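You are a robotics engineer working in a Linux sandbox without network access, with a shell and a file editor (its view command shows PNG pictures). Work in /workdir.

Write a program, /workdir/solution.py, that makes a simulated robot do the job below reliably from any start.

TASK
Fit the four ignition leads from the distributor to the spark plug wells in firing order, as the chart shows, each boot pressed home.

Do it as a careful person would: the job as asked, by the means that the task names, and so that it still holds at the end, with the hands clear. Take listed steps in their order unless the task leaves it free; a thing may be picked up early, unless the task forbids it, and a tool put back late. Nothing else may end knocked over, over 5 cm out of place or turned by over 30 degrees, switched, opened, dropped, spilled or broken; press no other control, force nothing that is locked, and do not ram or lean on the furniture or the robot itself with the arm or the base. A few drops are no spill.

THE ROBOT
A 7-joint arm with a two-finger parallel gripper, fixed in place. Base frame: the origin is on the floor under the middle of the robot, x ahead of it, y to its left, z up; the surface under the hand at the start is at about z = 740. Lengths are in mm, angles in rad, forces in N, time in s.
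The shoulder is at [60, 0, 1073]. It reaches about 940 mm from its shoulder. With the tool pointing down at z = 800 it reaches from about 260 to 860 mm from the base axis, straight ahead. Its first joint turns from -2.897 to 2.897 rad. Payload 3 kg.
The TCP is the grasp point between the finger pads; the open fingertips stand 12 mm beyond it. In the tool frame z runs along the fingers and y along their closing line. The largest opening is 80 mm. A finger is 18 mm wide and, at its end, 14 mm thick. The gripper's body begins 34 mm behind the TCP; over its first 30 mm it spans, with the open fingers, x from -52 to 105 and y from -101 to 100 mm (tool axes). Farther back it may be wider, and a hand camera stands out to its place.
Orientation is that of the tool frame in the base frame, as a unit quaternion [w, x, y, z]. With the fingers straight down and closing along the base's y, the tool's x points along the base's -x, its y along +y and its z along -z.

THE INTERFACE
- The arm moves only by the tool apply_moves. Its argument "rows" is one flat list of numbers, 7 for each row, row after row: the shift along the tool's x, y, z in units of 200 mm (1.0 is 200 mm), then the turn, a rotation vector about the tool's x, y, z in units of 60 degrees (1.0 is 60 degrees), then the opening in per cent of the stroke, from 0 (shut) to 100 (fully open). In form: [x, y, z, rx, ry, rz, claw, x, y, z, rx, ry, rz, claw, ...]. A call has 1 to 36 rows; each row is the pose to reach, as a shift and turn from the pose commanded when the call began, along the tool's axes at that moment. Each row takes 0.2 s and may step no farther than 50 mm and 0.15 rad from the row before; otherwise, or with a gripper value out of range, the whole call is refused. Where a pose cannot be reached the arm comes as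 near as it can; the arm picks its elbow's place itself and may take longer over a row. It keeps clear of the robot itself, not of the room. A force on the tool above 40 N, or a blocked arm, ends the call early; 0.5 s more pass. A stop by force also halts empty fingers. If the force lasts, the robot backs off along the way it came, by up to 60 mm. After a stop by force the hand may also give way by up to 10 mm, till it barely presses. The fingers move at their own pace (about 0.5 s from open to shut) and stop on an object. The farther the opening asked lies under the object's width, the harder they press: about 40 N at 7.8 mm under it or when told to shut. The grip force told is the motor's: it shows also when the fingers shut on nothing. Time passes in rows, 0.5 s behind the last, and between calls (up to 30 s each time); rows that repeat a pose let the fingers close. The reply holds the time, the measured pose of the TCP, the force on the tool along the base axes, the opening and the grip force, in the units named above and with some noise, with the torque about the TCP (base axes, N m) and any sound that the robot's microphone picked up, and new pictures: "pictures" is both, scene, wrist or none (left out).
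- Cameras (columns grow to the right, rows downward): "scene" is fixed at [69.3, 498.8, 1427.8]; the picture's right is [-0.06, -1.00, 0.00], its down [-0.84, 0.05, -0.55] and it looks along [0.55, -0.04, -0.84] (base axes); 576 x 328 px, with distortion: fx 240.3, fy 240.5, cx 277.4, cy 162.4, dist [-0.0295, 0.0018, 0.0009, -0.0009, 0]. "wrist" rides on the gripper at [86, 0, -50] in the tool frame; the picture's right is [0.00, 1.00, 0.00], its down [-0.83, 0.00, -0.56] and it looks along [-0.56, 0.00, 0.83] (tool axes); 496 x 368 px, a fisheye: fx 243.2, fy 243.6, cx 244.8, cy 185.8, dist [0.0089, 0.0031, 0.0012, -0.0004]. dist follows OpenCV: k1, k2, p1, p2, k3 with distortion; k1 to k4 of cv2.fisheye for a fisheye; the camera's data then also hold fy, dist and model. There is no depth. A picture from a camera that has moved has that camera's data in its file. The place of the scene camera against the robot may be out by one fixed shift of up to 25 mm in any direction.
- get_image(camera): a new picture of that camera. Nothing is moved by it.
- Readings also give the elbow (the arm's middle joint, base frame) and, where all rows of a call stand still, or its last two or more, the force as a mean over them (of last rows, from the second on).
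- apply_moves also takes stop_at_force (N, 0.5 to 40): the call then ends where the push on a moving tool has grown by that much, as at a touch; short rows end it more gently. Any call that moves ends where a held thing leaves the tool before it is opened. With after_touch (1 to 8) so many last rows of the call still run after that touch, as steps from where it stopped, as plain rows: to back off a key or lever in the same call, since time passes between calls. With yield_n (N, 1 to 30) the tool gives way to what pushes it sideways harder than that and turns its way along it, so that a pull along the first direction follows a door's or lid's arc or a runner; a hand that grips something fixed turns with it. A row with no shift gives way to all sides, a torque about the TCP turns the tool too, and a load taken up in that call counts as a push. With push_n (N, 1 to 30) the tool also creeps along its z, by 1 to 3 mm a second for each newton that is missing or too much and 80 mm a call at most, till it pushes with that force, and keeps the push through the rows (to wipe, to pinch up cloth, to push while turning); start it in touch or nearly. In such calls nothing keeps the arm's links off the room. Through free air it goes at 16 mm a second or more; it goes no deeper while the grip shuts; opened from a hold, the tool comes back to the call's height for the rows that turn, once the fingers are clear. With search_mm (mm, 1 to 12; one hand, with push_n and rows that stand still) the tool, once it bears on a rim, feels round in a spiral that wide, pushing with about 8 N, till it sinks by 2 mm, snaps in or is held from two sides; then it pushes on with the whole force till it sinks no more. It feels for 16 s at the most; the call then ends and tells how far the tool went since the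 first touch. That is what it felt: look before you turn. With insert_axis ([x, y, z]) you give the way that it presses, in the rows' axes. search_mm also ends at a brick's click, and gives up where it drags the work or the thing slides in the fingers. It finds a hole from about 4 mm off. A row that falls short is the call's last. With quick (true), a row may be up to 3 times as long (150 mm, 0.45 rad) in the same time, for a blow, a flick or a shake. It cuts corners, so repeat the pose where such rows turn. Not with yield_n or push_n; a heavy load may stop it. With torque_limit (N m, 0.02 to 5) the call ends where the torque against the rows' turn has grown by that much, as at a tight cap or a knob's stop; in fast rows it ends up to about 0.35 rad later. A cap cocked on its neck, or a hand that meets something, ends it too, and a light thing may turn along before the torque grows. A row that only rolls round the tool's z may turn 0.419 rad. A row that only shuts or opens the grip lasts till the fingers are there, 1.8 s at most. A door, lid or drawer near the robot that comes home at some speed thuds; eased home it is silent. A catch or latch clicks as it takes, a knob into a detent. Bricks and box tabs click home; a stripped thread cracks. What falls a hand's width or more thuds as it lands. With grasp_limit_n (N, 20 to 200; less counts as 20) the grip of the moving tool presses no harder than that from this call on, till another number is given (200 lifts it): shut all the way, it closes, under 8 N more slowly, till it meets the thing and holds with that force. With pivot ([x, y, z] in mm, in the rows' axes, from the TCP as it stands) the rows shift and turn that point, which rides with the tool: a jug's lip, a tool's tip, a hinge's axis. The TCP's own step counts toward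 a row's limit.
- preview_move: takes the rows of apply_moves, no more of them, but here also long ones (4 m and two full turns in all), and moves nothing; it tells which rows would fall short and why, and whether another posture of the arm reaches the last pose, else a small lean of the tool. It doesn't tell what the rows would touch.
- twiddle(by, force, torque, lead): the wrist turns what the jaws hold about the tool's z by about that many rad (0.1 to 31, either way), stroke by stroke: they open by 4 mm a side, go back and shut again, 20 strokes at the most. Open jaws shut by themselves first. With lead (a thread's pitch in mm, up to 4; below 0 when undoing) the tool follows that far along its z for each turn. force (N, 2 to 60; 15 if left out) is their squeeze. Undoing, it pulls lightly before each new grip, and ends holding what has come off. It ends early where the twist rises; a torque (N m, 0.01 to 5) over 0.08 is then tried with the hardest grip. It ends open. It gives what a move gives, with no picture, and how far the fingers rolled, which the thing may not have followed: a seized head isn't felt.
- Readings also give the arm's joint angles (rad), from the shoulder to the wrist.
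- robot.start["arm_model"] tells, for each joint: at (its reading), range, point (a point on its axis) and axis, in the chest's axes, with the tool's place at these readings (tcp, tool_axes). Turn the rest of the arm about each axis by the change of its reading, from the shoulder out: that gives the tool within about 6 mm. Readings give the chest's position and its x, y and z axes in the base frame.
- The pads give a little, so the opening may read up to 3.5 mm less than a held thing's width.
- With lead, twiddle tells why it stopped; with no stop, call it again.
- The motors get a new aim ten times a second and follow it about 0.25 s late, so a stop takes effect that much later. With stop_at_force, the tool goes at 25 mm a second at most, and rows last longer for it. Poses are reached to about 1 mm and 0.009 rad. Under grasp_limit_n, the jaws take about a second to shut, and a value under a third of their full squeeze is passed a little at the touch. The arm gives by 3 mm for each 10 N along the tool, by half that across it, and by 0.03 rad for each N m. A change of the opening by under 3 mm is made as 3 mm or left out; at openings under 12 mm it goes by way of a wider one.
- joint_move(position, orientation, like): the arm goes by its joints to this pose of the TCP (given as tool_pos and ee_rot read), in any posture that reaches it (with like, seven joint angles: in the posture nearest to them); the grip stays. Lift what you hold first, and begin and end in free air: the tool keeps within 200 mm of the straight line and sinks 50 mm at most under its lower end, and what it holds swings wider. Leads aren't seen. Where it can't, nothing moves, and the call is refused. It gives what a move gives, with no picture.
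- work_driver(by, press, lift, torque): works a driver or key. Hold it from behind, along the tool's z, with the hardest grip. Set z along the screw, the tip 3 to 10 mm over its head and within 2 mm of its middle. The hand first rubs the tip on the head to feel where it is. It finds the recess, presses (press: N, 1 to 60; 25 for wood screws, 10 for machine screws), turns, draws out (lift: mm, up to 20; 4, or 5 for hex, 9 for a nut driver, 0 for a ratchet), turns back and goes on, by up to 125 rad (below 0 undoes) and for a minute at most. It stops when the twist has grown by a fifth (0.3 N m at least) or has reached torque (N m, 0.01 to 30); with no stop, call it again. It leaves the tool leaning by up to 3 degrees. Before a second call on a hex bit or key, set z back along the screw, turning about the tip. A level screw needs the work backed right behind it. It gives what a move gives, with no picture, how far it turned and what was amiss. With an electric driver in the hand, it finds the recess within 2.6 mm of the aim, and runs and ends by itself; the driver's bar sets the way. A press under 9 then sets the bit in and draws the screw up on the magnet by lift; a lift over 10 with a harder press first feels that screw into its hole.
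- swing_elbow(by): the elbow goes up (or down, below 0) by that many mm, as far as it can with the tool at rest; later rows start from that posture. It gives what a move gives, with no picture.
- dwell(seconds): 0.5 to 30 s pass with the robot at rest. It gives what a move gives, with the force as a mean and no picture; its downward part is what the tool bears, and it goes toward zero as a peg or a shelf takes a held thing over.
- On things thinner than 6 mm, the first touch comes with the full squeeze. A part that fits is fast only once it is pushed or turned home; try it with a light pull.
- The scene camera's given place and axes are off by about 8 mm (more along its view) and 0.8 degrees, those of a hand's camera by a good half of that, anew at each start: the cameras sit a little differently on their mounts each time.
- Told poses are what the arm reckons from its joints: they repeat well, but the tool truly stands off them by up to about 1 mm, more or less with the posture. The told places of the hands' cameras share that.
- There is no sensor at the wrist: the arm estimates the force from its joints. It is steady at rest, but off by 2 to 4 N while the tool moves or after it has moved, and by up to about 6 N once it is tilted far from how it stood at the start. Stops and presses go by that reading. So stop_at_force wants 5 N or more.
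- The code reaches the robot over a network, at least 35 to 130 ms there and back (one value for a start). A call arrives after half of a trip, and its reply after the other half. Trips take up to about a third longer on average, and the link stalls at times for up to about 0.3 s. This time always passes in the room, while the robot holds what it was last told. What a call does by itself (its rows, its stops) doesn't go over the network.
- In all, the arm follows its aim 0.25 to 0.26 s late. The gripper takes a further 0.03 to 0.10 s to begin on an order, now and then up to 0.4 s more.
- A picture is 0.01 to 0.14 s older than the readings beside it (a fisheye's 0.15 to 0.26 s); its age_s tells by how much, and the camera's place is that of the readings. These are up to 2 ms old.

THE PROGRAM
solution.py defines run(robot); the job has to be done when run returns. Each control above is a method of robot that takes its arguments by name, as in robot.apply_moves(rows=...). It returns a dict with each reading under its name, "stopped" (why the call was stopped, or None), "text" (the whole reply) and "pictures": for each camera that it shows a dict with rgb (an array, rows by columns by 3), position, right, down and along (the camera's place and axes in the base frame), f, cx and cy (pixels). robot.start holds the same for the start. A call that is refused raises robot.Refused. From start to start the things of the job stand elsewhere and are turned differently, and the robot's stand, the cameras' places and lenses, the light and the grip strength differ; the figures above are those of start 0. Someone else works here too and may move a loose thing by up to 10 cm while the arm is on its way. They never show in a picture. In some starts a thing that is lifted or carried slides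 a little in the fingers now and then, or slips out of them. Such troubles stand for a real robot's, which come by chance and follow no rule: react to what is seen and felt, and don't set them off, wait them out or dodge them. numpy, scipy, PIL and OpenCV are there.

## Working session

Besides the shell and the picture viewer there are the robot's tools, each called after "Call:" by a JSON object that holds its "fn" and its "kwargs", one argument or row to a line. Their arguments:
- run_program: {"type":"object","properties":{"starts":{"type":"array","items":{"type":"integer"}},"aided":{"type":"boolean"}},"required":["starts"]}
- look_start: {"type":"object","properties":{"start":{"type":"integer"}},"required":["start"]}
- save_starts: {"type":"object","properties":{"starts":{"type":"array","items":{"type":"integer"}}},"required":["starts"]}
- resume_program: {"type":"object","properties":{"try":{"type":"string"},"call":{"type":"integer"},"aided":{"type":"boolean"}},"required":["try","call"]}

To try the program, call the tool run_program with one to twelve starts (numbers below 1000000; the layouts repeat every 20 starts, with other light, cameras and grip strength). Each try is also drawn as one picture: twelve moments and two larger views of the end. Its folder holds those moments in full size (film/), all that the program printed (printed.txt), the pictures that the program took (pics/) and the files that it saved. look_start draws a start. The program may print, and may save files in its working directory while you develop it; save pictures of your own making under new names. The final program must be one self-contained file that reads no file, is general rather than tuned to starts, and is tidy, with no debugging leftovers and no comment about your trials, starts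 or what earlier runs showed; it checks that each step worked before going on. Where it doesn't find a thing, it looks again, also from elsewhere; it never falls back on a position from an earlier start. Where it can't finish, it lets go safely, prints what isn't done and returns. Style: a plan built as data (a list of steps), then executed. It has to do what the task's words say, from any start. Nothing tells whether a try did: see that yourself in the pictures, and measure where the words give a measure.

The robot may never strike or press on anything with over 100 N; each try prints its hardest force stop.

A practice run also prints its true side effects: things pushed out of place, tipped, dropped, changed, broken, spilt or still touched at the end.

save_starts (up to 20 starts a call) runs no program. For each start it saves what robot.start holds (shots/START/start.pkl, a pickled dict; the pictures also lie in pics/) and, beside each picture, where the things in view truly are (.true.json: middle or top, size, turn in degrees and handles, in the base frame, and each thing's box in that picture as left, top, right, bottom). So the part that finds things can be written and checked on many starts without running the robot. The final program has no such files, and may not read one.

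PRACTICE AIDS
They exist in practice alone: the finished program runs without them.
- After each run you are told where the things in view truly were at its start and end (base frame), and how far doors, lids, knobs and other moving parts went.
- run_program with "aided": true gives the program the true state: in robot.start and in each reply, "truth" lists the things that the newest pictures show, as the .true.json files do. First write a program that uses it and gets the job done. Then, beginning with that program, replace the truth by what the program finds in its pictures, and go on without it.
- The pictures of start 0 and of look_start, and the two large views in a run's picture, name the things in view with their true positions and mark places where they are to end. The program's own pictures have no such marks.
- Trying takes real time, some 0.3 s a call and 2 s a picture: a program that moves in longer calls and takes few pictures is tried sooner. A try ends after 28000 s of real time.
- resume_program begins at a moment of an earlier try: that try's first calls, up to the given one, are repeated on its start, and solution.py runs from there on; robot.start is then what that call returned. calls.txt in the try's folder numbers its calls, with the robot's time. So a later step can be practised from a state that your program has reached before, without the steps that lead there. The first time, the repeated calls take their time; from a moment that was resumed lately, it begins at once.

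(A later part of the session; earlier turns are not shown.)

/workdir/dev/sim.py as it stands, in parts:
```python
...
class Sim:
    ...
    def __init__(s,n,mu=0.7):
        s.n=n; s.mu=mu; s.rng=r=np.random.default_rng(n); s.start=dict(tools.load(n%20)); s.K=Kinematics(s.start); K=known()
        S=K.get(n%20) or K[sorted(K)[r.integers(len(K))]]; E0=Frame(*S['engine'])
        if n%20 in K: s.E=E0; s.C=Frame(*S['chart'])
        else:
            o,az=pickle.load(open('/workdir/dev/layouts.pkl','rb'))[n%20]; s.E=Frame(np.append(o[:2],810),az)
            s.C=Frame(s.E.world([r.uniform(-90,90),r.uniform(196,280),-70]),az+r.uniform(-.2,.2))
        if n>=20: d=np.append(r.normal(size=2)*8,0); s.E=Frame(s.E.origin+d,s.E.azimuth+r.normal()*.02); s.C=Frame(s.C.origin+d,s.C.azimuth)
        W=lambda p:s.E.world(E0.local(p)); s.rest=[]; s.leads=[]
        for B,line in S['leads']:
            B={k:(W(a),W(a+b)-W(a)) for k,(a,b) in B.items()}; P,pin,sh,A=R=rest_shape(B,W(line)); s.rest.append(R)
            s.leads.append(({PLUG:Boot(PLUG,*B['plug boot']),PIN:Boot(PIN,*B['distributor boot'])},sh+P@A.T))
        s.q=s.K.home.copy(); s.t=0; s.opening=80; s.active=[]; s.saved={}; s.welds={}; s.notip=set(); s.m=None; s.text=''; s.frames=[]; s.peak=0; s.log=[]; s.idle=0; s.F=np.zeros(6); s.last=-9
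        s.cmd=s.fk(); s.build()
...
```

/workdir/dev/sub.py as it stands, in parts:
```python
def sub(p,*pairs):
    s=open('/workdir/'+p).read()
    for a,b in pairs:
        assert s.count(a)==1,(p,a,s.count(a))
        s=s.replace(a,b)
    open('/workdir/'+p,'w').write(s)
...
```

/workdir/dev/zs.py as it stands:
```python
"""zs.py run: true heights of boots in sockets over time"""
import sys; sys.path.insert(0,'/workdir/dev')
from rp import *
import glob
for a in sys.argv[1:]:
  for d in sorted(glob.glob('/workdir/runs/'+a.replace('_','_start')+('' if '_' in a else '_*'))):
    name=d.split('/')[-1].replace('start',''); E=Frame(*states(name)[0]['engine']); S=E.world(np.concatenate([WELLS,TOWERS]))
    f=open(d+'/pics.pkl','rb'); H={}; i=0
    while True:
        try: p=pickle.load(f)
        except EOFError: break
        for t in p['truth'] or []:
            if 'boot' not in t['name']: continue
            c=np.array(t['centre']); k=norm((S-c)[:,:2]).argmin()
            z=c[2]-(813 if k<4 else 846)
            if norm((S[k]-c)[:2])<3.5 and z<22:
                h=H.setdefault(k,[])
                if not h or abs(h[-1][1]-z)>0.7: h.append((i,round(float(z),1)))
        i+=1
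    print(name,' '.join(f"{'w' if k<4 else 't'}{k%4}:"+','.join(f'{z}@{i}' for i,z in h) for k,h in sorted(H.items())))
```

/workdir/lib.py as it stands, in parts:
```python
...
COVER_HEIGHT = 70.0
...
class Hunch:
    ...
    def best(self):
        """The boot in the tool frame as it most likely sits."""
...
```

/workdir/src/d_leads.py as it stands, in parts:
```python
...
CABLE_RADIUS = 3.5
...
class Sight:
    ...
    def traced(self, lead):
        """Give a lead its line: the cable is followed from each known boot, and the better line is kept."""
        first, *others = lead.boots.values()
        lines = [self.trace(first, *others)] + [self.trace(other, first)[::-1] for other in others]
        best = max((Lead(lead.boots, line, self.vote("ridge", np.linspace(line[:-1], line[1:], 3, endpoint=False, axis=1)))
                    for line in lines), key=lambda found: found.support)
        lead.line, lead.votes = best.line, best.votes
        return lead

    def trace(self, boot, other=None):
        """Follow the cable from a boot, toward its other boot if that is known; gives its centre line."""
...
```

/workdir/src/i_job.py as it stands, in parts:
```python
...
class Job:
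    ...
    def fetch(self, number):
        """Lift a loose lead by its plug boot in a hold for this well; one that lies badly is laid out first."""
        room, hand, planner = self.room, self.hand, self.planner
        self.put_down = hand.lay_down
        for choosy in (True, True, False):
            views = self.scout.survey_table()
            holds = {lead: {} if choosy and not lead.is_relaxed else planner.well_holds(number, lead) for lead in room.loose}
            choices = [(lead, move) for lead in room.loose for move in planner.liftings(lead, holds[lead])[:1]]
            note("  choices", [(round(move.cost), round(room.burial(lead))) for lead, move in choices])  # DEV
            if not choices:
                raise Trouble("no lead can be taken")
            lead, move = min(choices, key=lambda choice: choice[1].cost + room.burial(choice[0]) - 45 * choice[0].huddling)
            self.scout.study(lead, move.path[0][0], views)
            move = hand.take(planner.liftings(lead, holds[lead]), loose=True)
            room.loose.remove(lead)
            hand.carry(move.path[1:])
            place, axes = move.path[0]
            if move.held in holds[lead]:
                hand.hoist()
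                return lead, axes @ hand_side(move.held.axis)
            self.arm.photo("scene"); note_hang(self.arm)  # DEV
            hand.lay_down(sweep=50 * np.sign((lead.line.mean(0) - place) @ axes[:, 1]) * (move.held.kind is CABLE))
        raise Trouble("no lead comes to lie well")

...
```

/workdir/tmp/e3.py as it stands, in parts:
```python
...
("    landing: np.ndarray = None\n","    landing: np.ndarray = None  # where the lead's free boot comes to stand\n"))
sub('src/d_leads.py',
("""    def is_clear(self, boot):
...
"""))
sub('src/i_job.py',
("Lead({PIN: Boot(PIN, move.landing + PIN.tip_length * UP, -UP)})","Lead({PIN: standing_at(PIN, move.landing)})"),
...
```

```bash
cd /workdir && cat > /tmp/e.py <<'EOF'
import sys; sys.path.insert(0,'/workdir/dev')
from sub import *
sub('src/i_job.py',("sweep=50 * np.sign","sweep=65 * np.sign"))
sub('src/d_leads.py',("""        lead.line, lead.votes = best.line, best.votes
""","""        lead.line, lead.votes = best.line, best.votes
        on_table = self.engine.origin[2] - COVER_HEIGHT + CABLE_RADIUS
        lead.line[lead.line[:, 2] < on_table + 2, 2] = on_table
"""))
EOF
python /tmp/e.py && python build.py lib && python build.py dev && cd dev && timeout 550 python sim.py t28 3 7 2>&1 | tail -20
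```

```text
3 OK |1P c39a90 c13a90 c4a45 c12a45 |1D costs7.56inf c8a50 |2P c28a-70 c23a-70 |2D costs14.50inf c14a40 |3P c39a90 c11a90 c39a90 c9a90 c6a45 c8a45 |3D costs47.88inf c48a50 F9@450 |4P c39a90 c5a90 c7a45 c15a45 |4D costs62.92inf c63a50 F13@632 F10@633 (222s)
7 OK |1P c39a90 c10a90 c7a40 c9a40 |1D costs12.40inf c12a-75 |2P c39a90 c5a90 c39a90 c4a90 c14a-70 c23a-70 |2D costs10.56inf c11a50 |3P c13a-70 c6a-70 |3D costs46.38inf c46a40 !arm fell short |3D costs79.04inf c79a60 |4P c39a90 c7a90 c10a40 c24a40 |4D costs65.49inf c65a60 F12@713 !something is in fingers' w F13@713 F11@720 |4D costs84.58inf c89a-60 F10@752 (258s)
```

```bash
cd /workdir && cat src/f_arm.py dev/hooks.py
```

```text
# ---------------------------------------------------------------- the arm

STANCES = np.array([(0, 0)] + [(side * swivel, -side * roll) for swivel, roll in (
    (1.2, 0.8), (1.15, 2.3), (0.6, 0.4), (0.3, 1.8), (1.7, 1.0), (2.1, 1.2)) for side in (1, -1)])  # joints 3 and 5


class Kinematics:
    """The arm's joints, for sorting out many poses at once."""

    def __init__(self, start):
        model, chest = start["arm_model"], np.array(start["chest position"])
        self.home = np.array(model["at"])
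        self.low, self.high = np.array(model["range"]).T
        self.points, self.axes = np.array(model["point"]) + chest, unit(model["axis"])
        self.tcp, self.tool_axes = np.array(model["tcp"]) + chest, np.array(model["tool_axes"]).T
        self.shoulder = self.points[0]
        self.mast = np.array([-157, 150 * np.sign(start["pictures"]["scene"]["position"][1])])

    def forward(self, joints):
        rotation, shift = np.tile(np.eye(3), (len(joints), 1, 1)), np.zeros((len(joints), 3))
        points, axes = [], []
        for point, axis, angle in zip(self.points, self.axes, (joints - self.home).T[..., None, None]):
            points.append(rotation @ point + shift)
            axes.append(rotation @ axis)
            skew = np.cross(np.eye(3), axis)
            rotation = rotation @ (np.eye(3) + np.sin(angle) * skew + (1 - np.cos(angle)) * (skew @ skew))
            shift = points[-1] - rotation @ point
        return rotation @ self.tcp + shift, rotation @ self.tool_axes, np.stack(points, 1), np.stack(axes, 1)

    def solve(self, places, axes, joints, rounds=30):
        """The joint angles for these poses that lie nearest to the given ones, and what error is left."""
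        for _ in range(rounds):
            tcp, tool_axes, points, hinges = self.forward(joints)
            twist = np.cross(tool_axes, axes, axis=-2).sum(2) / 2
            cosine = (np.sum(tool_axes * axes, (1, 2)) - 1) / 2
            error = np.hstack([(places - tcp) / 300, unit(twist) * np.arctan2(norm(twist), cosine)[:, None]])
            lever = np.concatenate([np.cross(hinges, tcp[:, None] - points) / 300, hinges], 2)
            step = lever @ np.linalg.solve(lever.transpose(0, 2, 1) @ lever + 1e-3 * np.eye(6), error[..., None])
            joints = np.clip(joints + step[..., 0] / np.maximum(1, np.abs(step).max(1) / 0.4), self.low, self.high)
        return joints, norm(error)

    def ease(self, joints, error):
        """How far postures are from the joints' ends, a straight wrist or arm, a low elbow and the camera's mast."""
        to_ends = np.minimum(joints - self.low, self.high - joints).min(1)
        elbow = self.forward(joints)[2][:, 3]
        room = np.min([to_ends, np.abs(joints[:, 5]), joints[:, 3] - 0.55, (elbow[:, 2] - self.shoulder[2] + 40) / 250,
                       (norm(elbow[:, :2] - self.mast) - 110) / 200], 0)
        return np.where(error < 0.01, np.minimum(room, 0.5), -1)

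    def trail(self, places, axes, joints):
        """The least ease on each path (a row of poses) when it is begun in these postures."""
        ease = 1
        for knot in range(places.shape[1]):
            joints, error = self.solve(places[:, knot], axes[:, knot], joints, rounds=3)
            ease = np.minimum(ease, self.ease(joints, error))
        return ease

    def postures(self, places, axes, stances=STANCES):
        """For each path, the best posture to begin it in and its least ease on the way."""
        count = len(stances)
        swivel, roll = np.tile(stances, (len(places), 1)).T
        places, axes = np.repeat(places, count, 0), np.repeat(axes, count, 0)
        seeds = np.tile([0, 0, 0, 2.1, 0, 0.9, 0], (len(places), 1))
        seeds[:, 0], seeds[:, 1] = azimuth_of(places[:, 0] - self.shoulder) - swivel, 0.2 + 0.5 * np.abs(swivel)
        seeds[:, 2], seeds[:, 4] = swivel, roll
        left = self.forward(seeds)[1].transpose(0, 2, 1) @ axes[:, 0]
        middle = (self.low[6] + self.high[6]) / 2
        seeds[:, 6] = middle + wrap(np.arctan2(left[:, 1, 0] - left[:, 0, 1], left[:, 0, 0] + left[:, 1, 1]) - middle)
        first, _ = self.solve(places[:, 0], axes[:, 0], np.clip(seeds, self.low, self.high))
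        ease = self.trail(places, axes, first)
        best = (np.minimum(ease, 0.35) - 0.04 * np.abs(swivel) - 0.02 * np.abs(roll)).reshape(-1, count).argmax(1)
        best += np.arange(0, len(ease), count)
        return first[best], ease[best]

    def upright(self, joints):
        """The postures near these with the upper arm upright and the hand high: between them the way is always open."""
        bearing, _, _, heading = self.polar(*self.forward(joints)[:2]).T[:4]
        postures = np.tile([0, 0.02, 0, 1.45, 0, 1.67, 0], (len(joints), 1))
        postures[:, 0], postures[:, 2], postures[:, 6] = joints[:, 0], bearing - joints[:, 0], -heading
        return np.clip(postures, self.low + 0.1, self.high - 0.1)

    def stops(self, start, goal):
        """Postures on the straight way between two, so close that the tool neither dips nor bulges much between them."""
        places = self.forward(np.linspace(start, goal, 13))[0]
        dip, bulge = places[[0, -1], 2].min() - places[:, 2].min(), norm(places - np.linspace(places[0], places[-1], 13)).max()
        if dip < 25 and bulge < 120 and np.abs((goal - start) * [1, 1, 1, 1, 0.7, 1, 0.35]).max() < 1.2:
            return [goal]
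        return self.stops(start, (start + goal) / 2) + self.stops((start + goal) / 2, goal)

    def polar(self, places, axes):
        """Poses as bearing, reach and height round the shoulder, heading off the bearing, and tilt."""
        offset = places - self.shoulder
        bearing = azimuth_of(offset)
        heading = azimuth_of(-(turn(swing(axes[..., 2], -UP)) @ axes)[..., 0])
        tilt = rotvec_of(lean(heading, 0).transpose(0, 2, 1) @ axes)
        return np.column_stack([bearing, norm(offset[:, :2]), places[:, 2],
                                wrap(heading - bearing - np.pi / 4) + np.pi / 4, tilt])

    def arc(self, start, goal, shares):
        """Poses at these shares of a way that goes round the shoulder and keeps the wrist within its turn."""
        first, last = self.polar(np.array([start[0], goal[0]]), np.array([start[1], goal[1]]))
        way = first + np.outer(shares, last - first)
        places = self.shoulder * [1, 1, 0] + way[:, 1:2] * level(way[:, 0]) + way[:, 2:3] * UP
        return list(zip(places, lean(way[:, 0] + way[:, 3], 0) @ turn(way[:, 4:])))


class Arm:
    """The robot's controls. A pose is a pair: the TCP's place and the tool's axes as columns."""

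    def __init__(self, robot):
        self.robot, self.reading = robot, robot.start
        self.kinematics = Kinematics(robot.start)
        self.opening = 80.0
        self.mount, self.gains = np.zeros(7), np.ones(3)  # corrections for the wrist camera
        self.heard = Counter()  # how many boots have snapped home and popped out so far

    @property
    def pose(self):
        w, x, y, z = self.reading["ee_rot"]
        return np.array(self.reading["tool_pos"], float), Rotation.from_quat([x, y, z, w]).as_matrix()

    @property
    def force(self):
        return np.array(self.reading.get("mean force", self.reading["contact_force"]), float)

    @property
    def joints(self):
        return np.array(self.reading["joint angles"], float)

    @property
    def width(self):
        return self.reading["gripper_width"]

    @property
    def holding(self):
        return self.opening == 0 and self.width > 2

    def listen(self, reply):
        self.heard.update(sound for sound in ("snap", "pop") if sound in reply["text"])
        return reply

    def offsets(self, path):
        """The shifts and turns, along the tool's axes, from the present pose to those of a path."""
        place, axes = self.pose
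        offsets = [np.zeros(6)]
        for goal, goal_axes in path:
            short = rotvec_of(axes.T @ goal_axes)
            rotvec = min((short, short - 2 * np.pi * unit(short)), key=lambda r: norm(r - offsets[-1][3:]))
            offsets.append(np.concatenate([(goal - place) @ axes, rotvec]))
        return np.array(offsets)

    def rows(self, offsets):
        scaled = np.column_stack([offsets / np.repeat([200, np.pi / 3], 3), np.full(len(offsets), self.opening / 0.8)])
        return scaled.ravel().tolist()

    def can_follow(self, path):
        offsets = self.offsets(path)[1:]
        offsets = offsets[np.unique(np.linspace(0, len(offsets) - 1, 36).round().astype(int))]
        try:
            reply = self.robot.preview_move(rows=self.rows(offsets))
        except self.robot.Refused as refusal:
            note("preview refused", refusal)  # DEV
            return False
        if "would fall short" in reply: note("preview", reply["text"][:200])  # DEV
        return "would fall short" not in reply

    def follow(self, path, step=40.0, swivel=0.13, rest=0, **options):
        """Go through these poses by at most step and swivel in a row; False if a touch ended it."""
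        while True:
            knots, rows, owners = self.offsets(path), [], []
            for index, (start, goal) in enumerate(zip(knots, knots[1:])):
                change = goal - start
                count = int(np.ceil(max(norm(change[:3]) / step, norm(change[3:]) / swivel, 1)))
                rows += list(np.linspace(start, goal, count + 1)[1:])
                owners += [index] * count
            room = 36 - rest
            rows = rows[:room]
            self.reading = self.listen(self.robot.apply_moves(rows=self.rows(np.array(rows + rows[-1:] * rest)), **options))
            note_move(self, path)  # DEV
            if self.reading["stopped"]:
                return False
            if len(owners) <= room:
                return True
            path = path[owners[room]:]

    def travel(self, path, **options):
        """Follow a path through free air to its end."""
        if not self.follow(path, **options):
            raise Trouble(f"the arm was stopped: {self.reading['stopped']}")
        if norm(self.pose[0] - path[-1][0]) > 25:
            raise Trouble("the arm fell short")

    def swing_to(self, pose, joints):
        """Go by the joints to a pose, in this posture."""
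        x, y, z, w = Rotation.from_matrix(pose[1]).as_quat().tolist()
        self.reading = self.listen(self.robot.joint_move(position=pose[0].tolist(), orientation=[w, x, y, z], like=joints.tolist()))
        note_move(self, [pose])  # DEV
        if self.reading["stopped"]:
            raise Trouble(f"the arm was stopped: {self.reading['stopped']}")

    def set_jaws(self, opening):
        self.opening = opening
        self.follow([self.pose], rest=2)

    def photo(self, camera="wrist"):
        reply = self.listen(self.robot.get_image(camera=camera))
        picture = reply["pictures"][camera]
        note_picture(self, camera, picture, reply)  # DEV
        if camera == "scene":
            return View(picture)
        picture = dict(picture, rgb=(picture["rgb"] * self.gains).astype(np.float32))
        return View(picture, self.pose, hand_outline(self.pose, self.width)).remount(self.mount)

import pickle, time
LOG=[]; TAG=['']
def fmt(x):
    if isinstance(x,np.ndarray): return np.array2string(x,precision=2 if np.abs(x).max(initial=0)<10 else 1,suppress_small=True,max_line_width=250)
    if isinstance(x,(float,np.floating)): return f'{x:.2f}'
    return str(x)
OFFLINE=__name__=='lib'
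def note(*a):
    s=' '.join(fmt(x) for x in a)
    if OFFLINE: print(s)
    else: open('notes.txt','a').write(s+'\n')
def note_move(arm,path):
    r=arm.reading
    note('   mv',r['t'],path[-1][0],'err',arm.pose[0]-path[-1][0],'F',arm.force.round(1),'w',arm.width,'q',np.array(r['joint angles']),(r['stopped'] or '')[:90],'HEARD '+str(r.get('heard')) if 'heard' in r['text'] else '')
def note_picture(arm,camera,picture,reply):
    d=dict(picture); d['rgb']=cv2.imencode('.png',np.asarray(d['rgb']))[1]
    note('   pic',len(LOG),camera,TAG[0])
    LOG.append(reply.get('truth'))
    pickle.dump(dict(picture=d,camera=camera,pose=arm.pose,width=arm.width,mount=arm.mount.copy(),truth=reply.get('truth'),tag=TAG[0],t=arm.reading['t']),open('pics.pkl','ab'))
def read_log(folder):
    f=open(folder+'/pics.pkl','rb'); out=[]
    while True:
        try: d=pickle.load(f)
        except EOFError: return out
        d['picture']['rgb']=cv2.imdecode(d['picture']['rgb'],1)
        v=View(d['picture'],d['pose'],hand_outline(d['pose'],d['width'])).remount(np.append(d['mount'],0)[:7]) if d['camera']=='wrist' else View(d['picture'])
        v.tag=d['tag']; v.t=d['t']; v.truth=d.get('truth'); out.append(v)

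def note_truth(tag,boot):
    T=[t for x in LOG[-1:] if x for t in x if ('spark' if boot.kind is PLUG else 'distributor') in t['name']]
    c=boot.at(-3 if boot.kind is PLUG else -9.5)
    if T:
        t=min(T,key=lambda t:norm(c-t['centre'])); note('  truth',tag,'est-true',c-t['centre'],'tilt',np.arccos(-boot.axis[2])/DEG,t.get('tilt'),'yaw',t.get('yaw'))
def note_state(job,tag):
    pickle.dump(dict(tag=tag,n=len(LOG),engine=(job.room.engine.origin,job.room.engine.azimuth),chart=(job.room.chart.origin,job.room.chart.azimuth),mount=job.arm.mount,
        leads=[({k.name:(b.shoulder,b.axis) for k,b in l.boots.items()},l.line) for l in job.room.leads]),open('state.pkl','ab'))
def describe(job,p):
    x=job.arm.kinematics.polar(p[0][None],p[1][None])[0]
    return f"{job.room.engine.local(p[0]).round().astype(int).tolist()} h{wrap(x[0]+x[3]-job.room.engine.azimuth)/DEG:.0f} t{(x[4:6]/DEG).round().astype(int).tolist()}"
def note_plan(job,move):
    note("  move cost",move.cost,"alpha",round(np.arctan2(move.held.axis[0],move.held.axis[2])/DEG),move.held.shoulder,describe(job,move.path[0]),'->',describe(job,move.path[-1]),'q',move.joints)
def note_hang(arm):
    T=[t for x in LOG[-1:] if x for t in x if 'distributor' in t['name']]
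    if T:
        t=min(T,key=lambda t:norm(arm.pose[0]-t['centre'])); y=unit(arm.pose[1][:,1]*[1,1,0])
        note('  hang ahead/left/up',(t['centre']-arm.pose[0])@np.array([np.cross(y,UP),y,UP]).T,'tilt',t.get('tilt'))
def dev_bias(planner,held,sweep): return 0
def dev_carry(job,move): note("  landing",job.room.engine.local(move.landing))
```

Call:
{"fn": "run_program", "kwargs": {
  "starts": [100,107,103,104,109,114,101,112,115,117,118,119],
  "aided": true
}}

```text
start 100: the program ran to its end; ended at 1144 s after 455 calls; force stops 0; side effects: none; picture: runs/028_start100/film.png
truly, at the start (base frame, mm): ignition lead middle [193.0, 645.0, 744.0]; spark plug boot middle [80.0, 620.0, 749.0], turned -66.0 degrees; distributor boot middle [105.0, 581.0, 748.0], turned -67.0 degrees; ignition lead middle [165.0, 548.0, 744.0]; spark plug boot middle [55.0, 512.0, 749.0], turned -60.0 degrees; distributor boot middle [83.0, 475.0, 748.0], turned -60.0 degrees; ignition lead middle [439.0, 231.0, 789.0]; spark plug boot middle [376.0, 167.0, 750.0], turned -38.0 degrees; distributor boot middle [416.0, 143.0, 748.0], turned -38.0 degrees; ignition lead middle [591.0, 43.0, 744.0]; spark plug boot middle [476.0, 47.0, 749.0], turned -81.0 degrees; distributor boot middle [490.0, 3.0, 748.0], turned -81.0 degrees; firing order chart middle [516.0, 662.0, 873.0], turned -43.0 degrees
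truly, at the end (base frame, mm): ignition lead middle [380.0, 423.0, 931.0]; spark plug boot middle [321.0, 393.0, 813.0], turned -36.0 degrees; distributor boot middle [462.0, 448.0, 846.0], turned 50.0 degrees; ignition lead middle [344.0, 447.0, 930.0]; spark plug boot middle [263.0, 451.0, 813.0], turned -35.0 degrees; distributor boot middle [433.0, 419.0, 846.0], turned 90.0 degrees; ignition lead middle [351.0, 412.0, 894.0]; spark plug boot middle [379.0, 335.0, 813.0], turned -97.0 degrees; distributor boot middle [405.0, 447.0, 846.0], turned -115.0 degrees; ignition lead middle [414.0, 367.0, 923.0]; spark plug boot middle [437.0, 277.0, 813.0], turned 110.0 degrees; distributor boot middle [433.0, 475.0, 846.0], turned 102.0 degrees
All four leads are fitted.

start 107: the program ran to its end; ended at 1920 s after 797 calls; force stops 0; side effects: none; picture: runs/028_start107/film.png
truly, at the start (base frame, mm): ignition lead middle [176.0, 742.0, 744.0]; spark plug boot middle [87.0, 668.0, 749.0], turned -39.0 degrees; distributor boot middle [127.0, 644.0, 748.0], turned -39.0 degrees; ignition lead middle [209.0, 456.0, 790.0]; spark plug boot middle [119.0, 433.0, 750.0], turned -56.0 degrees; distributor boot middle [150.0, 398.0, 748.0], turned -58.0 degrees; ignition lead middle [484.0, 199.0, 744.0]; spark plug boot middle [400.0, 116.0, 749.0], turned -20.0 degrees; distributor boot middle [445.0, 107.0, 748.0], turned -20.0 degrees; ignition lead middle [677.0, 119.0, 744.0]; spark plug boot middle [567.0, 84.0, 749.0], turned -61.0 degrees; distributor boot middle [595.0, 47.0, 748.0], turned -61.0 degrees
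truly, at the end (base frame, mm): ignition lead middle [346.0, 449.0, 930.0]; spark plug boot middle [263.0, 451.0, 813.0], turned -50.0 degrees; distributor boot middle [433.0, 419.0, 846.0], turned -38.0 degrees; ignition lead middle [414.0, 356.0, 863.0]; spark plug boot middle [379.0, 335.0, 813.0], turned 13.0 degrees; distributor boot middle [405.0, 447.0, 846.0], turned -34.0 degrees; ignition lead middle [389.0, 434.0, 931.0]; spark plug boot middle [321.0, 393.0, 813.0], turned -56.0 degrees; distributor boot middle [462.0, 448.0, 846.0], turned 36.0 degrees; ignition lead middle [471.0, 395.0, 889.0]; spark plug boot middle [437.0, 277.0, 813.0], turned 115.0 degrees; distributor boot middle [433.0, 476.0, 846.0], turned -143.0 degrees
seat the first lead's distributor boot: the fingers did not close on the distributor boot alone
seat the second lead's distributor boot: the fingers did not close on the distributor boot alone
seat the second lead's distributor boot: the arm was stopped: stopped in row 8: the force on the tool changed by as much as was asked; the commanded pose now lies on the row's line, as far along as the tool got
seat the second lead's distributor boot: the fingers did not close on the distributor boot alone
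seat the second lead's distributor boot: the boot is not home yet
seat the second lead's distributor boot: the boot is not home yet
All four leads are fitted.

start 103: the program ran to its end; ended at 1184 s after 456 calls; force stops 0; side effects: none; picture: runs/028_start103/film.png
truly, at the start (base frame, mm): ignition lead middle [175.0, 762.0, 744.0]; spark plug boot middle [61.0, 740.0, 749.0], turned -67.0 degrees; distributor boot middle [85.0, 700.0, 748.0], turned -67.0 degrees; ignition lead middle [231.0, 611.0, 744.0]; spark plug boot middle [136.0, 572.0, 749.0], turned -76.0 degrees; distributor boot middle [154.0, 529.0, 748.0], turned -75.0 degrees; ignition lead middle [515.0, 307.0, 744.0]; spark plug boot middle [425.0, 231.0, 749.0], turned -19.0 degrees; distributor boot middle [470.0, 223.0, 748.0], turned -19.0 degrees; ignition lead middle [685.0, 236.0, 744.0]; spark plug boot middle [579.0, 191.0, 749.0], turned -55.0 degrees; distributor boot middle [611.0, 156.0, 748.0], turned -55.0 degrees
truly, at the end (base frame, mm): ignition lead middle [379.0, 549.0, 931.0]; spark plug boot middle [299.0, 557.0, 813.0], turned -50.0 degrees; distributor boot middle [469.0, 525.0, 846.0], turned 98.0 degrees; ignition lead middle [386.0, 509.0, 898.0]; spark plug boot middle [414.0, 442.0, 813.0], turned -24.0 degrees; distributor boot middle [441.0, 554.0, 846.0], turned -27.0 degrees; ignition lead middle [426.0, 533.0, 930.0]; spark plug boot middle [356.0, 499.0, 813.0], turned -31.0 degrees; distributor boot middle [497.0, 553.0, 846.0], turned 57.0 degrees; ignition lead middle [448.0, 474.0, 921.0]; spark plug boot middle [472.0, 383.0, 813.0], turned 100.0 degrees; distributor boot middle [469.0, 582.0, 846.0], turned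 83.0 degrees
All four leads are fitted.

start 104: the program ran to its end; ended at 1173 s after 476 calls; force stops 0; side effects: none; picture: runs/028_start104/film.png
truly, at the start (base frame, mm): ignition lead middle [185.0, 728.0, 744.0]; spark plug boot middle [86.0, 668.0, 749.0], turned -48.0 degrees; distributor boot middle [122.0, 639.0, 748.0], turned -48.0 degrees; ignition lead middle [300.0, 634.0, 744.0]; spark plug boot middle [192.0, 620.0, 749.0], turned -82.0 degrees; distributor boot middle [205.0, 575.0, 748.0], turned -82.0 degrees; ignition lead middle [665.0, 289.0, 744.0]; spark plug boot middle [563.0, 236.0, 749.0], turned -51.0 degrees; distributor boot middle [597.0, 204.0, 748.0], turned -51.0 degrees; ignition lead middle [784.0, 253.0, 744.0]; spark plug boot middle [708.0, 166.0, 749.0], turned -30.0 degrees; distributor boot middle [751.0, 149.0, 748.0], turned -30.0 degrees
truly, at the end (base frame, mm): ignition lead middle [516.0, 478.0, 920.0]; spark plug boot middle [543.0, 383.0, 813.0], turned 76.0 degrees; distributor boot middle [539.0, 582.0, 846.0], turned 29.0 degrees; ignition lead middle [458.0, 516.0, 902.0]; spark plug boot middle [485.0, 442.0, 813.0], turned -38.0 degrees; distributor boot middle [511.0, 553.0, 846.0], turned -27.0 degrees; ignition lead middle [485.0, 533.0, 933.0]; spark plug boot middle [427.0, 499.0, 814.0], turned -30.0 degrees; distributor boot middle [568.0, 554.0, 846.0], turned 53.0 degrees; ignition lead middle [449.0, 552.0, 931.0]; spark plug boot middle [369.0, 557.0, 813.0], turned -53.0 degrees; distributor boot middle [539.0, 525.0, 846.0], turned 90.0 degrees
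All four leads are fitted.

start 109: the program ran to its end; ended at 1382 s after 560 calls; force stops 0; side effects: none; picture: runs/028_start109/film.png
truly, at the start (base frame, mm): ignition lead middle [688.0, -27.0, 744.0]; spark plug boot middle [636.0, 76.0, 749.0], turned -142.0 degrees; distributor boot middle [604.0, 43.0, 748.0], turned -142.0 degrees; ignition lead middle [555.0, -109.0, 744.0]; spark plug boot middle [492.0, -27.0, 749.0], turned -149.0 degrees; distributor boot middle [456.0, -57.0, 748.0], turned -148.0 degrees; ignition lead middle [324.0, -474.0, 744.0]; spark plug boot middle [230.0, -403.0, 749.0], turned -101.0 degrees; distributor boot middle [227.0, -449.0, 748.0], turned -101.0 degrees; ignition lead middle [210.0, -561.0, 744.0]; spark plug boot middle [104.0, -516.0, 749.0], turned -102.0 degrees; distributor boot middle [101.0, -562.0, 748.0], turned -102.0 degrees
truly, at the end (base frame, mm): ignition lead middle [439.0, -343.0, 922.0]; spark plug boot middle [348.0, -366.0, 813.0], turned 33.0 degrees; distributor boot middle [546.0, -363.0, 846.0], turned 10.0 degrees; ignition lead middle [462.0, -264.0, 876.0]; spark plug boot middle [406.0, -308.0, 813.0], turned -99.0 degrees; distributor boot middle [518.0, -334.0, 846.0], turned -64.0 degrees; ignition lead middle [512.0, -313.0, 927.0]; spark plug boot middle [464.0, -250.0, 813.0], turned -123.0 degrees; distributor boot middle [518.0, -391.0, 846.0], turned -34.0 degrees; ignition lead middle [518.0, -274.0, 929.0]; spark plug boot middle [522.0, -192.0, 813.0], turned -136.0 degrees; distributor boot middle [490.0, -363.0, 846.0], turned 6.0 degrees
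seat the first lead's plug boot: something is in the fingers' way
seat the first lead's distributor boot: the boot is not home yet
All four leads are fitted.

start 114: the program ran to its end; ended at 1078 s after 413 calls; force stops 0; side effects: none; picture: runs/028_start114/film.png
truly, at the start (base frame, mm): ignition lead middle [206.0, 703.0, 744.0]; spark plug boot middle [103.0, 652.0, 749.0], turned -52.0 degrees; distributor boot middle [136.0, 620.0, 748.0], turned -52.0 degrees; ignition lead middle [245.0, 554.0, 744.0]; spark plug boot middle [166.0, 485.0, 749.0], turned -53.0 degrees; distributor boot middle [198.0, 452.0, 748.0], turned -53.0 degrees; ignition lead middle [570.0, 230.0, 744.0]; spark plug boot middle [478.0, 162.0, 749.0], turned -42.0 degrees; distributor boot middle [516.0, 136.0, 748.0], turned -42.0 degrees; ignition lead middle [767.0, 269.0, 744.0]; spark plug boot middle [679.0, 194.0, 749.0], turned -39.0 degrees; distributor boot middle [719.0, 171.0, 748.0], turned -39.0 degrees; firing order chart middle [731.0, 583.0, 873.0], turned -43.0 degrees
truly, at the end (base frame, mm): ignition lead middle [413.0, 511.0, 930.0]; spark plug boot middle [334.0, 522.0, 813.0], turned -53.0 degrees; distributor boot middle [504.0, 490.0, 846.0], turned 36.0 degrees; ignition lead middle [431.0, 471.0, 862.0]; spark plug boot middle [450.0, 406.0, 813.0], turned -33.0 degrees; distributor boot middle [476.0, 518.0, 846.0], turned -17.0 degrees; ignition lead middle [480.0, 440.0, 920.0]; spark plug boot middle [508.0, 348.0, 813.0], turned 89.0 degrees; distributor boot middle [504.0, 546.0, 846.0], turned 58.0 degrees; ignition lead middle [451.0, 499.0, 932.0]; spark plug boot middle [392.0, 464.0, 813.0], turned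 -59.0 degrees; distributor boot middle [532.0, 518.0, 846.0], turned 38.0 degrees
seat the first lead's distributor boot: the boot is not home yet
All four leads are fitted.

start 101: the program ran to its end; ended at 1071 s after 423 calls; force stops 0; side effects: none; picture: runs/028_start101/film.png
truly, at the start (base frame, mm): ignition lead middle [161.0, 797.0, 747.0]; spark plug boot middle [63.0, 737.0, 757.0], turned -49.0 degrees; distributor boot middle [94.0, 713.0, 749.0], turned -50.0 degrees; ignition lead middle [106.0, 744.0, 745.0]; spark plug boot middle [55.0, 642.0, 749.0], turned -14.0 degrees; distributor boot middle [100.0, 635.0, 748.0], turned -16.0 degrees; ignition lead middle [513.0, 353.0, 744.0]; spark plug boot middle [439.0, 262.0, 749.0], turned -21.0 degrees; distributor boot middle [484.0, 252.0, 748.0], turned -21.0 degrees; ignition lead middle [680.0, 330.0, 744.0]; spark plug boot middle [627.0, 228.0, 749.0], turned -16.0 degrees; distributor boot middle [673.0, 222.0, 748.0], turned -16.0 degrees
truly, at the end (base frame, mm): ignition lead middle [414.0, 511.0, 921.0]; spark plug boot middle [437.0, 419.0, 813.0], turned 74.0 degrees; distributor boot middle [433.0, 617.0, 846.0], turned 62.0 degrees; ignition lead middle [347.0, 589.0, 931.0]; spark plug boot middle [263.0, 593.0, 813.0], turned -59.0 degrees; distributor boot middle [434.0, 561.0, 846.0], turned 37.0 degrees; ignition lead middle [383.0, 575.0, 932.0]; spark plug boot middle [321.0, 535.0, 813.0], turned -19.0 degrees; distributor boot middle [462.0, 589.0, 846.0], turned 44.0 degrees; ignition lead middle [383.0, 530.0, 932.0]; spark plug boot middle [379.0, 477.0, 813.0], turned -37.0 degrees; distributor boot middle [405.0, 589.0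, 846.0], turned -26.0 degrees
All four leads are fitted.

start 112: the program ran to its end; ended at 1117 s after 437 calls; force stops 0; side effects: none; picture: runs/028_start112/film.png
truly, at the start (base frame, mm): ignition lead middle [183.0, 780.0, 744.0]; spark plug boot middle [91.0, 710.0, 749.0], turned -42.0 degrees; distributor boot middle [130.0, 684.0, 748.0], turned -41.0 degrees; ignition lead middle [222.0, 712.0, 744.0]; spark plug boot middle [154.0, 618.0, 749.0], turned -24.0 degrees; distributor boot middle [199.0, 606.0, 748.0], turned -24.0 degrees; ignition lead middle [760.0, 364.0, 749.0]; spark plug boot middle [645.0, 353.0, 750.0], turned -74.0 degrees; distributor boot middle [664.0, 314.0, 749.0], turned -75.0 degrees; ignition lead middle [779.0, 355.0, 744.0]; spark plug boot middle [716.0, 253.0, 749.0], turned -21.0 degrees; distributor boot middle [784.0, 246.0, 748.0], turned -12.0 degrees
truly, at the end (base frame, mm): ignition lead middle [497.0, 509.0, 910.0]; spark plug boot middle [508.0, 419.0, 813.0], turned 74.0 degrees; ignition lead middle [458.0, 524.0, 927.0]; spark plug boot middle [450.0, 477.0, 813.0], turned -63.0 degrees; distributor boot middle [476.0, 589.0, 846.0], turned -57.0 degrees; ignition lead middle [412.0, 578.0, 930.0]; spark plug boot middle [334.0, 592.0, 813.0], turned -38.0 degrees; distributor boot middle [504.0, 561.0, 846.0], turned 62.0 degrees; ignition lead middle [450.0, 567.0, 931.0]; spark plug boot middle [392.0, 535.0, 813.0], turned -46.0 degrees; distributor boot middle [532.0, 589.0, 846.0], turned 38.0 degrees
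seat the first lead's plug boot: the fingers did not close on the cable alone
All four leads are fitted.

start 115: the program ran to its end; ended at 1136 s after 448 calls; force stops 0; side effects: none; picture: runs/028_start115/film.png
truly, at the start (base frame, mm): ignition lead middle [228.0, 745.0, 744.0]; spark plug boot middle [153.0, 658.0, 749.0], turned -29.0 degrees; distributor boot middle [196.0, 641.0, 748.0], turned -30.0 degrees; ignition lead middle [194.0, 562.0, 744.0]; spark plug boot middle [94.0, 506.0, 749.0], turned -49.0 degrees; distributor boot middle [129.0, 475.0, 748.0], turned -49.0 degrees; ignition lead middle [615.0, 174.0, 744.0]; spark plug boot middle [500.0, 165.0, 749.0], turned -74.0 degrees; distributor boot middle [519.0, 123.0, 748.0], turned -74.0 degrees; ignition lead middle [716.0, 172.0, 747.0]; spark plug boot middle [601.0, 160.0, 750.0], turned -74.0 degrees; distributor boot middle [621.0, 119.0, 748.0], turned -73.0 degrees
truly, at the end (base frame, mm): ignition lead middle [447.0, 405.0, 920.0]; spark plug boot middle [472.0, 313.0, 813.0], turned 80.0 degrees; distributor boot middle [469.0, 511.0, 846.0], turned 78.0 degrees; ignition lead middle [422.0, 416.0, 936.0]; spark plug boot middle [414.0, 371.0, 813.0], turned 113.0 degrees; distributor boot middle [440.0, 483.0, 846.0], turned 101.0 degrees; ignition lead middle [378.0, 483.0, 930.0]; spark plug boot middle [299.0, 486.0, 813.0], turned -28.0 degrees; distributor boot middle [468.0, 455.0, 846.0], turned 87.0 degrees; ignition lead middle [421.0, 451.0, 933.0]; spark plug boot middle [356.0, 429.0, 813.0], turned 132.0 degrees; distributor boot middle [497.0, 483.0, 847.0], turned -113.0 degrees
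All four leads are fitted.

start 117: the program ran to its end; ended at 1347 s after 548 calls; force stops 0; side effects: none; picture: runs/028_start117/film.png
truly, at the start (base frame, mm): ignition lead middle [270.0, 697.0, 746.0]; spark plug boot middle [166.0, 761.0, 749.0], turned -111.0 degrees; distributor boot middle [160.0, 672.0, 749.0], turned -93.0 degrees; ignition lead middle [199.0, 612.0, 744.0]; spark plug boot middle [138.0, 514.0, 749.0], turned -22.0 degrees; distributor boot middle [183.0, 504.0, 748.0], turned -21.0 degrees; ignition lead middle [691.0, 201.0, 745.0]; spark plug boot middle [580.0, 169.0, 750.0], turned -63.0 degrees; distributor boot middle [608.0, 131.0, 748.0], turned -62.0 degrees; ignition lead middle [591.0, 196.0, 744.0]; spark plug boot middle [495.0, 132.0, 749.0], turned -45.0 degrees; distributor boot middle [532.0, 104.0, 748.0], turned -46.0 degrees
truly, at the end (base frame, mm): ignition lead middle [455.0, 382.0, 936.0]; spark plug boot middle [450.0, 335.0, 813.0], turned 97.0 degrees; distributor boot middle [476.0, 447.0, 846.0], turned 98.0 degrees; ignition lead middle [487.0, 367.0, 921.0]; spark plug boot middle [508.0, 277.0, 813.0], turned 112.0 degrees; distributor boot middle [504.0, 476.0, 846.0], turned 99.0 degrees; ignition lead middle [449.0, 428.0, 930.0]; spark plug boot middle [392.0, 393.0, 813.0], turned -38.0 degrees; distributor boot middle [532.0, 447.0, 846.0], turned 37.0 degrees; ignition lead middle [415.0, 446.0, 930.0]; spark plug boot middle [334.0, 451.0, 813.0], turned -53.0 degrees; distributor boot middle [504.0, 419.0, 846.0], turned 75.0 degrees
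seat the fourth lead's plug boot: the plug boot is no longer where it was
All four leads are fitted.

start 118: the program ran to its end; ended at 1235 s after 500 calls; force stops 0; side effects: none; picture: runs/028_start118/film.png
truly, at the start (base frame, mm): ignition lead middle [161.0, 723.0, 744.0]; spark plug boot middle [59.0, 669.0, 749.0], turned -51.0 degrees; distributor boot middle [93.0, 637.0, 748.0], turned -51.0 degrees; ignition lead middle [228.0, 694.0, 744.0]; spark plug boot middle [139.0, 621.0, 749.0], turned -39.0 degrees; distributor boot middle [179.0, 597.0, 748.0], turned -39.0 degrees; ignition lead middle [493.0, 286.0, 744.0]; spark plug boot middle [380.0, 265.0, 749.0], turned -45.0 degrees; distributor boot middle [417.0, 237.0, 748.0], turned -45.0 degrees; ignition lead middle [721.0, 201.0, 744.0]; spark plug boot middle [620.0, 144.0, 749.0], turned -49.0 degrees; distributor boot middle [655.0, 114.0, 748.0], turned -49.0 degrees; firing order chart middle [664.0, 698.0, 873.0], turned -46.0 degrees
truly, at the end (base frame, mm): ignition lead middle [380.0, 560.0, 928.0]; spark plug boot middle [299.0, 557.0, 813.0], turned -51.0 degrees; distributor boot middle [469.0, 525.0, 846.0], turned 63.0 degrees; ignition lead middle [448.0, 476.0, 920.0]; spark plug boot middle [472.0, 384.0, 813.0], turned 83.0 degrees; distributor boot middle [469.0, 582.0, 846.0], turned 67.0 degrees; ignition lead middle [428.0, 551.0, 916.0]; spark plug boot middle [356.0, 499.0, 813.0], turned -30.0 degrees; distributor boot middle [497.0, 554.0, 846.0], turned 85.0 degrees; ignition lead middle [415.0, 495.0, 930.0]; spark plug boot middle [414.0, 441.0, 813.0], turned -38.0 degrees; distributor boot middle [440.0, 553.0,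 846.0], turned -47.0 degrees
seat the fourth lead's distributor boot: the arm fell short
All four leads are fitted.

start 119: the program ran to its end; ended at 1580 s after 621 calls; force stops 1, the hardest at 40 N; side effects: none; picture: runs/028_start119/film.png
truly, at the start (base frame, mm): ignition lead middle [155.0, 754.0, 744.0]; spark plug boot middle [40.0, 749.0, 749.0], turned -76.0 degrees; distributor boot middle [57.0, 706.0, 748.0], turned -76.0 degrees; ignition lead middle [212.0, 684.0, 744.0]; spark plug boot middle [105.0, 662.0, 749.0], turned -76.0 degrees; distributor boot middle [122.0, 619.0, 748.0], turned -76.0 degrees; ignition lead middle [486.0, 297.0, 750.0]; spark plug boot middle [380.0, 278.0, 753.0], turned 92.0 degrees; distributor boot middle [395.0, 241.0, 748.0], turned 127.0 degrees; ignition lead middle [535.0, 262.0, 746.0]; spark plug boot middle [496.0, 152.0, 749.0], turned -8.0 degrees; distributor boot middle [553.0, 155.0, 748.0], turned -6.0 degrees
truly, at the end (base frame, mm): ignition lead middle [373.0, 474.0, 921.0]; spark plug boot middle [402.0, 383.0, 813.0], turned 94.0 degrees; distributor boot middle [398.0, 581.0, 846.0], turned 98.0 degrees; ignition lead middle [309.0, 511.0, 872.0]; spark plug boot middle [343.0, 441.0, 813.0], turned -52.0 degrees; distributor boot middle [370.0, 554.0, 846.0], turned -33.0 degrees; ignition lead middle [344.0, 533.0, 931.0]; spark plug boot middle [285.0, 499.0, 813.0], turned -54.0 degrees; distributor boot middle [426.0, 554.0, 846.0], turned 26.0 degrees; ignition lead middle [304.0, 542.0, 930.0]; spark plug boot middle [228.0, 557.0, 813.0], turned 5.0 degrees; distributor boot middle [398.0, 525.0, 846.0], turned 81.0 degrees
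seat the third lead's plug boot: the fingers did not close on the distributor boot alone
seat the third lead's plug boot: the boot is not home yet
All four leads are fitted.
```

```bash
cd /workdir && cp -r src tmp/src_028 && python dev/s.py 028 100 107 103 104 109 114 101 112 115 117 118 119; python dev/zs.py 028
```

```text
== 100 All four leads are fitted. 
1P@32 c40a110 prev c40a-110 prev c41a90 c9a90 studyerr4 c4a40 c23a40 d5 p-0 | 1D@284 f(78,-38,2) f(78,-38,3) c9a50 d4 p0 
2P@414 c4a45 c6a45 d4 p0 | 2D@535 f c4a50 d1 p1 p1 
3P@644 c8a40 c12a40 d1 p0 | 3D@754 f c25a50 d1 p0 
4P@878 c4a40 c14a40 d2 p0 | 4D@985 f c20a40 d1 p0 | check @1117 | stand @1139
== 107 All four leads are fitted. refu refu refu refu 
1P@68 c39a90 c10a90 c11a45 c13a45 d5 p-0 | 1D@322 f c14a40 !fingers did not close on distributor boot alone | 1D.1@406 f f c13a60 refu refu refu refu d1 p-0 
2P@538 c4a45 c6a45 d2 p-1 | 2D@649 f c24a50 !fingers did not close on distributor boot alone | 2D.1@728 f c41a40 refu refu refu refu !arm was stopped: stopped in row 8: force on tool | 2D.2@861 f c67a60 !fingers did not close on distributor boot alone | 2D.3@944 f(79,12,18) f(79,13,18) f(79,10,18) freeerr10 Tinf/R2 c8a40 refu refu refu refu prev c4a50 refu !boot is not home yet | 2D.4@1098 f freeerr14 T105/R18 c20a40 !boot is not home yet | 2D.5@1206 f c31a50 d4 p-0 SNAG SNAG 
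3P@1353 c13a-70 c7a-70 d1 p-0 | 3D@1453 f c25a40 d4 p5 p-1 
4P@1569 c39a90 c7a90 c12a-70 c15a-70 d1 p-2 | 4D@1770 f c30a40 d1 p-1 | check @1891 | stand @1914
== 103 All four leads are fitted. 
1P@33 c39a90 c24a90 c4a45 c23a45 d1 p-1 | 1D@240 f c5a50 d2 p2 p-0 
2P@343 c4a40 c10a40 d10 p-0 | 2D@488 f c14a50 d1 p0 
3P@594 c12a-70 c6a-70 d5 p-2 | 3D@709 f c31a40 d1 p-0 
4P@823 c39a90 c5a90 c4a45 c21a45 d4 p-1 | 4D@1032 f c24a40 d1 p0 | check @1161 | stand @1178
== 104 All four leads are fitted. 
1P@35 c7a45 c22a46 d4 p9 p-2 | 1D@159 f c11a40 d1 p0 prev 
2P@251 c22a-70 ready0.47 c28a-70 d7 p-0 | 2D@379 f c38a40 d5 p7 p1 p-4 p-2 
3P@529 c12a-70 ready0.47 c6a-70 d6 p-1 | 3D@657 f c27a40 d15 p0 prev prev prev 
4P@802 c40a110 c9a110 refu refu refu c4a45 c20a45 d2 p0 | 4D@1031 f c21a50 d1 p1 | check @1151 | stand @1167
== 109 All four leads are fitted. 
1P@33 c39a90 c20a90 c54a110 ready0.31 !something is in fingers' way | 1P.1@217 c19a40 c23a40 d5 p7 p-2 | 1D@350 f T279/R4 c4a50 !boot is not home yet | 1D.1@437 f c8a50 d1 p0 
2P@529 c4a45 c6a45 d5 p-0 | 2D@650 f c6a50 d2 p1 
3P@760 c10a45 c14a45 d2 p0 | 3D@873 f c32a50 helderr5 d4 p-0 
4P@1006 c39a90 c4a90 c4a45 c25a45 d4 p7 p-3 | 4D@1236 f(20,-41,2) c11a50 d1 p0 | check @1358 | stand @1376
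== 114 All four leads are fitted. 
1P@32 c6a45 c22a46 d4 p-0 | 1D@153 f T159/R4 c4a50 !boot is not home yet | 1D.1@235 f c10a40 d4 p0 prev 
2P@339 c11a45 c13a45 d1 p0 | 2D@447 f c12a50 d4 p0 prev prev prev 
3P@562 c12a-70 c6a-70 d2 p1 | 3D@669 f c24a40 d6 p-0 
4P@796 c19a-70 c29a-70 helderr3 d5 p-0 | 4D@918 f c13a50 d5 p0 | check @1056 | stand @1072
== 101 All four leads are fitted. 
1P@31 c4a45 c12a45 d2 d2 p-0 | 1D@157 f c6a50 d4 p-0 
2P@263 c33a-70 c20a-70 d7 p-0 | 2D@389 f c11a50 d5 p-0 
3P@512 c13a-70 c5a-70 d1 p1 | 3D@609 f c24a50 d1 p-1 
4P@724 c39a90 c5a90 c7a45 c18a45 d2 p8 p-2 | 4D@918 f c18a50 prev c19a50 prev c20a40 d4 p-0 | check @1050 | stand @1065
== 112 All four leads are fitted. 
1P@35 c130a90 !fingers did not close on cable alone | 1P.1@110 c18a-70 c21a-70 d1 p-1 | 1D@216 f c14a50 d4 p0 
2P@319 c18a-70 ready0.57 c25a-70 d1 p1 | 2D@426 f c37a40 d1 p0 
3P@538 c15a-70 ready0.59 c6a-70 d1 p-0 | 3D@642 f c19a50 d4 p-0 
4P@772 c39a90 c7a90 c4a40 c13a40 d1 p3 p-2 | 4D@966 f c16a50 d4 p0 | check @1092 | stand @1110
== 115 All four leads are fitted. 
1P@32 c7a40 c9a40 d4 p-0 | 1D@158 f c2a50 d1 p2 p2 prev prev prev 
2P@258 c26a-70 c20a-70 d5 p8 p4 p-0 | 2D@401 f c9a50 d5 p0 
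3P@523 c4a45 c4a46 d2 p0 | 3D@636 f c21a50 d4 p-0 
4P@770 c85a90 c3a90 c4a45 c19a45 helderr3 d6 p-0 | 4D@971 f c36a-75 d4 p-1 | check @1115 | stand @1130
== 117 All four leads are fitted. 
1P@34 c7a40 c9a40 d1 p0 | 1D@145 f c2a50 d4 p0 
2P@256 c4a40 c6a40 d4 p-0 | 2D@386 f c5a50 d4 p0 prev prev prev 
3P@511 c54a90 c9a90 c15a-70 ready0.50 c6a-70 d1 p-0 | 3D@724 f c23a50 d1 p0 
4P@846 studyerr10 c40a110 ready-0.02 !plug boot is no longer where it was | 4P.1@901 c45a-90 c11a-90 c40a-70 ready0.57 c7a-70 c5a40 c12a40 d1 p0 | 4D@1202 f c21a60 d1 p0 | check @1324 | stand @1341
== 118 All four leads are fitted. 
1P@31 c4a45 c12a45 d2 d6 p-0 | 1D@173 f c6a50 d1 p1 
2P@269 c27a-70 c22a-70 d5 p-0 | 2D@391 f c12a50 d6 p-0 
3P@517 c14a-70 ready0.54 c5a-70 d4 p8 p-1 | 3D@635 f c21a50 refu refu refu refu d4 p-0 
4P@791 c39a90 c8a90 c4a45 c18a45 d4 d3 p-0 | 4D@1009 f c16a50 prev c17a50 !arm fell short prev prev prev | 4D.1@1087 f c16a50 prev c21a40 prev c23a40 d1 p-0 | check @1213 | stand @1229
== 119 All four leads are fitted. 
1P@34 c34a-70 c42a-70 d5 p-0 | 1D@157 f c5a50 d1 p1 
2P@250 c21a-70 c15a-70 helderr4 d5 p10 p8 p-0 | 2D@391 f c3a50 d5 d1 p-2 prev prev prev 
3P@522 c88a110 refu refu c16a110 c75a90 F40 !fingers did not close on distributor boot alone | 3P.1@704 c20a45 THUD c17a45 helderr7 d8 p22 p22 !boot is not home yet | 3P.2@831 c38a70 c22a70 refu c11a45 c26a45 helderr4 d6 p-0 | 3D@1156 f c23a40 helderr8 d10 p8 p3 p1 
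4P@1310 c12a-70 c22a-70 helderr4 d10 p8 p-1 SNAG | 4D@1444 f c14a50 d1 p1 | check @1558 | stand @1574
028_100 w0:0.0@71 w1:0.0@90 w2:0.0@31 w3:0.0@52 t0:0.0@80 t1:0.0@42 t2:21.0@59,0.0@61 t3:0.0@99
028_101 w0:0.0@59 w1:0.0@88 w2:0.0@21 w3:0.0@40 t0:0.0@68 t1:0.0@30 t2:0.0@49 t3:0.0@97
028_103 w0:0.0@69 w1:0.0@98 w2:0.0@31 w3:0.0@50 t0:0.0@78 t1:0.0@40 t2:0.0@59 t3:0.0@107
028_104 w0:0.0@59 w1:1.0@88 w2:0.0@21 w3:0.0@40 t0:21.0@66,0.0@68 t1:0.0@30 t2:0.0@49 t3:0.0@97
028_107 w0:0.0@135 w1:0.0@164 w2:0.0@31 w3:0.0@61 t0:0.0@144 t1:0.0@51 t2:0.0@125 t3:0.0@173
028_109 w0:0.0@92 w1:0.0@121 w2:0.0@42 w3:0.0@73 t0:18.0@99,0.0@101 t1:0.0@64 t2:21.0@80,0.0@82 t3:0.0@130
028_112 w0:0.0@69 w1:0.0@98 w2:0.0@31 w3:0.0@50 t0:0.0@78 t1:0.0@40 t2:0.0@59 t3:0.0@107
028_114 w0:0.0@71 w1:0.0@90 w2:0.0@21 w3:0.0@52 t0:0.0@80 t1:20.0@40,0.0@42 t2:21.0@59,0.0@61 t3:21.0@97,0.0@99
028_115 w0:0.0@59 w1:0.0@87 w2:0.0@21 w3:0.0@40 t0:0.0@68 t1:21.0@28,0.0@30 t2:0.0@49 t3:1.0@96
028_117 w0:0.0@69 w1:0.0@118 w2:0.0@21 w3:0.0@40 t0:0.0@78 t1:0.0@30 t2:21.0@47,0.0@49 t3:0.0@127
028_118 w0:0.0@59 w1:0.0@88 w2:0.0@21 w3:0.0@40 t0:0.0@68 t1:0.0@30 t2:0.0@49 t3:0.0@105
028_119 w0:0.0@113 w1:0.0@132 w2:0.0@21 w3:0.0@40 t0:0.0@122 t1:0.0@30 t2:21.0@47,0.0@49 t3:0.0@141
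```

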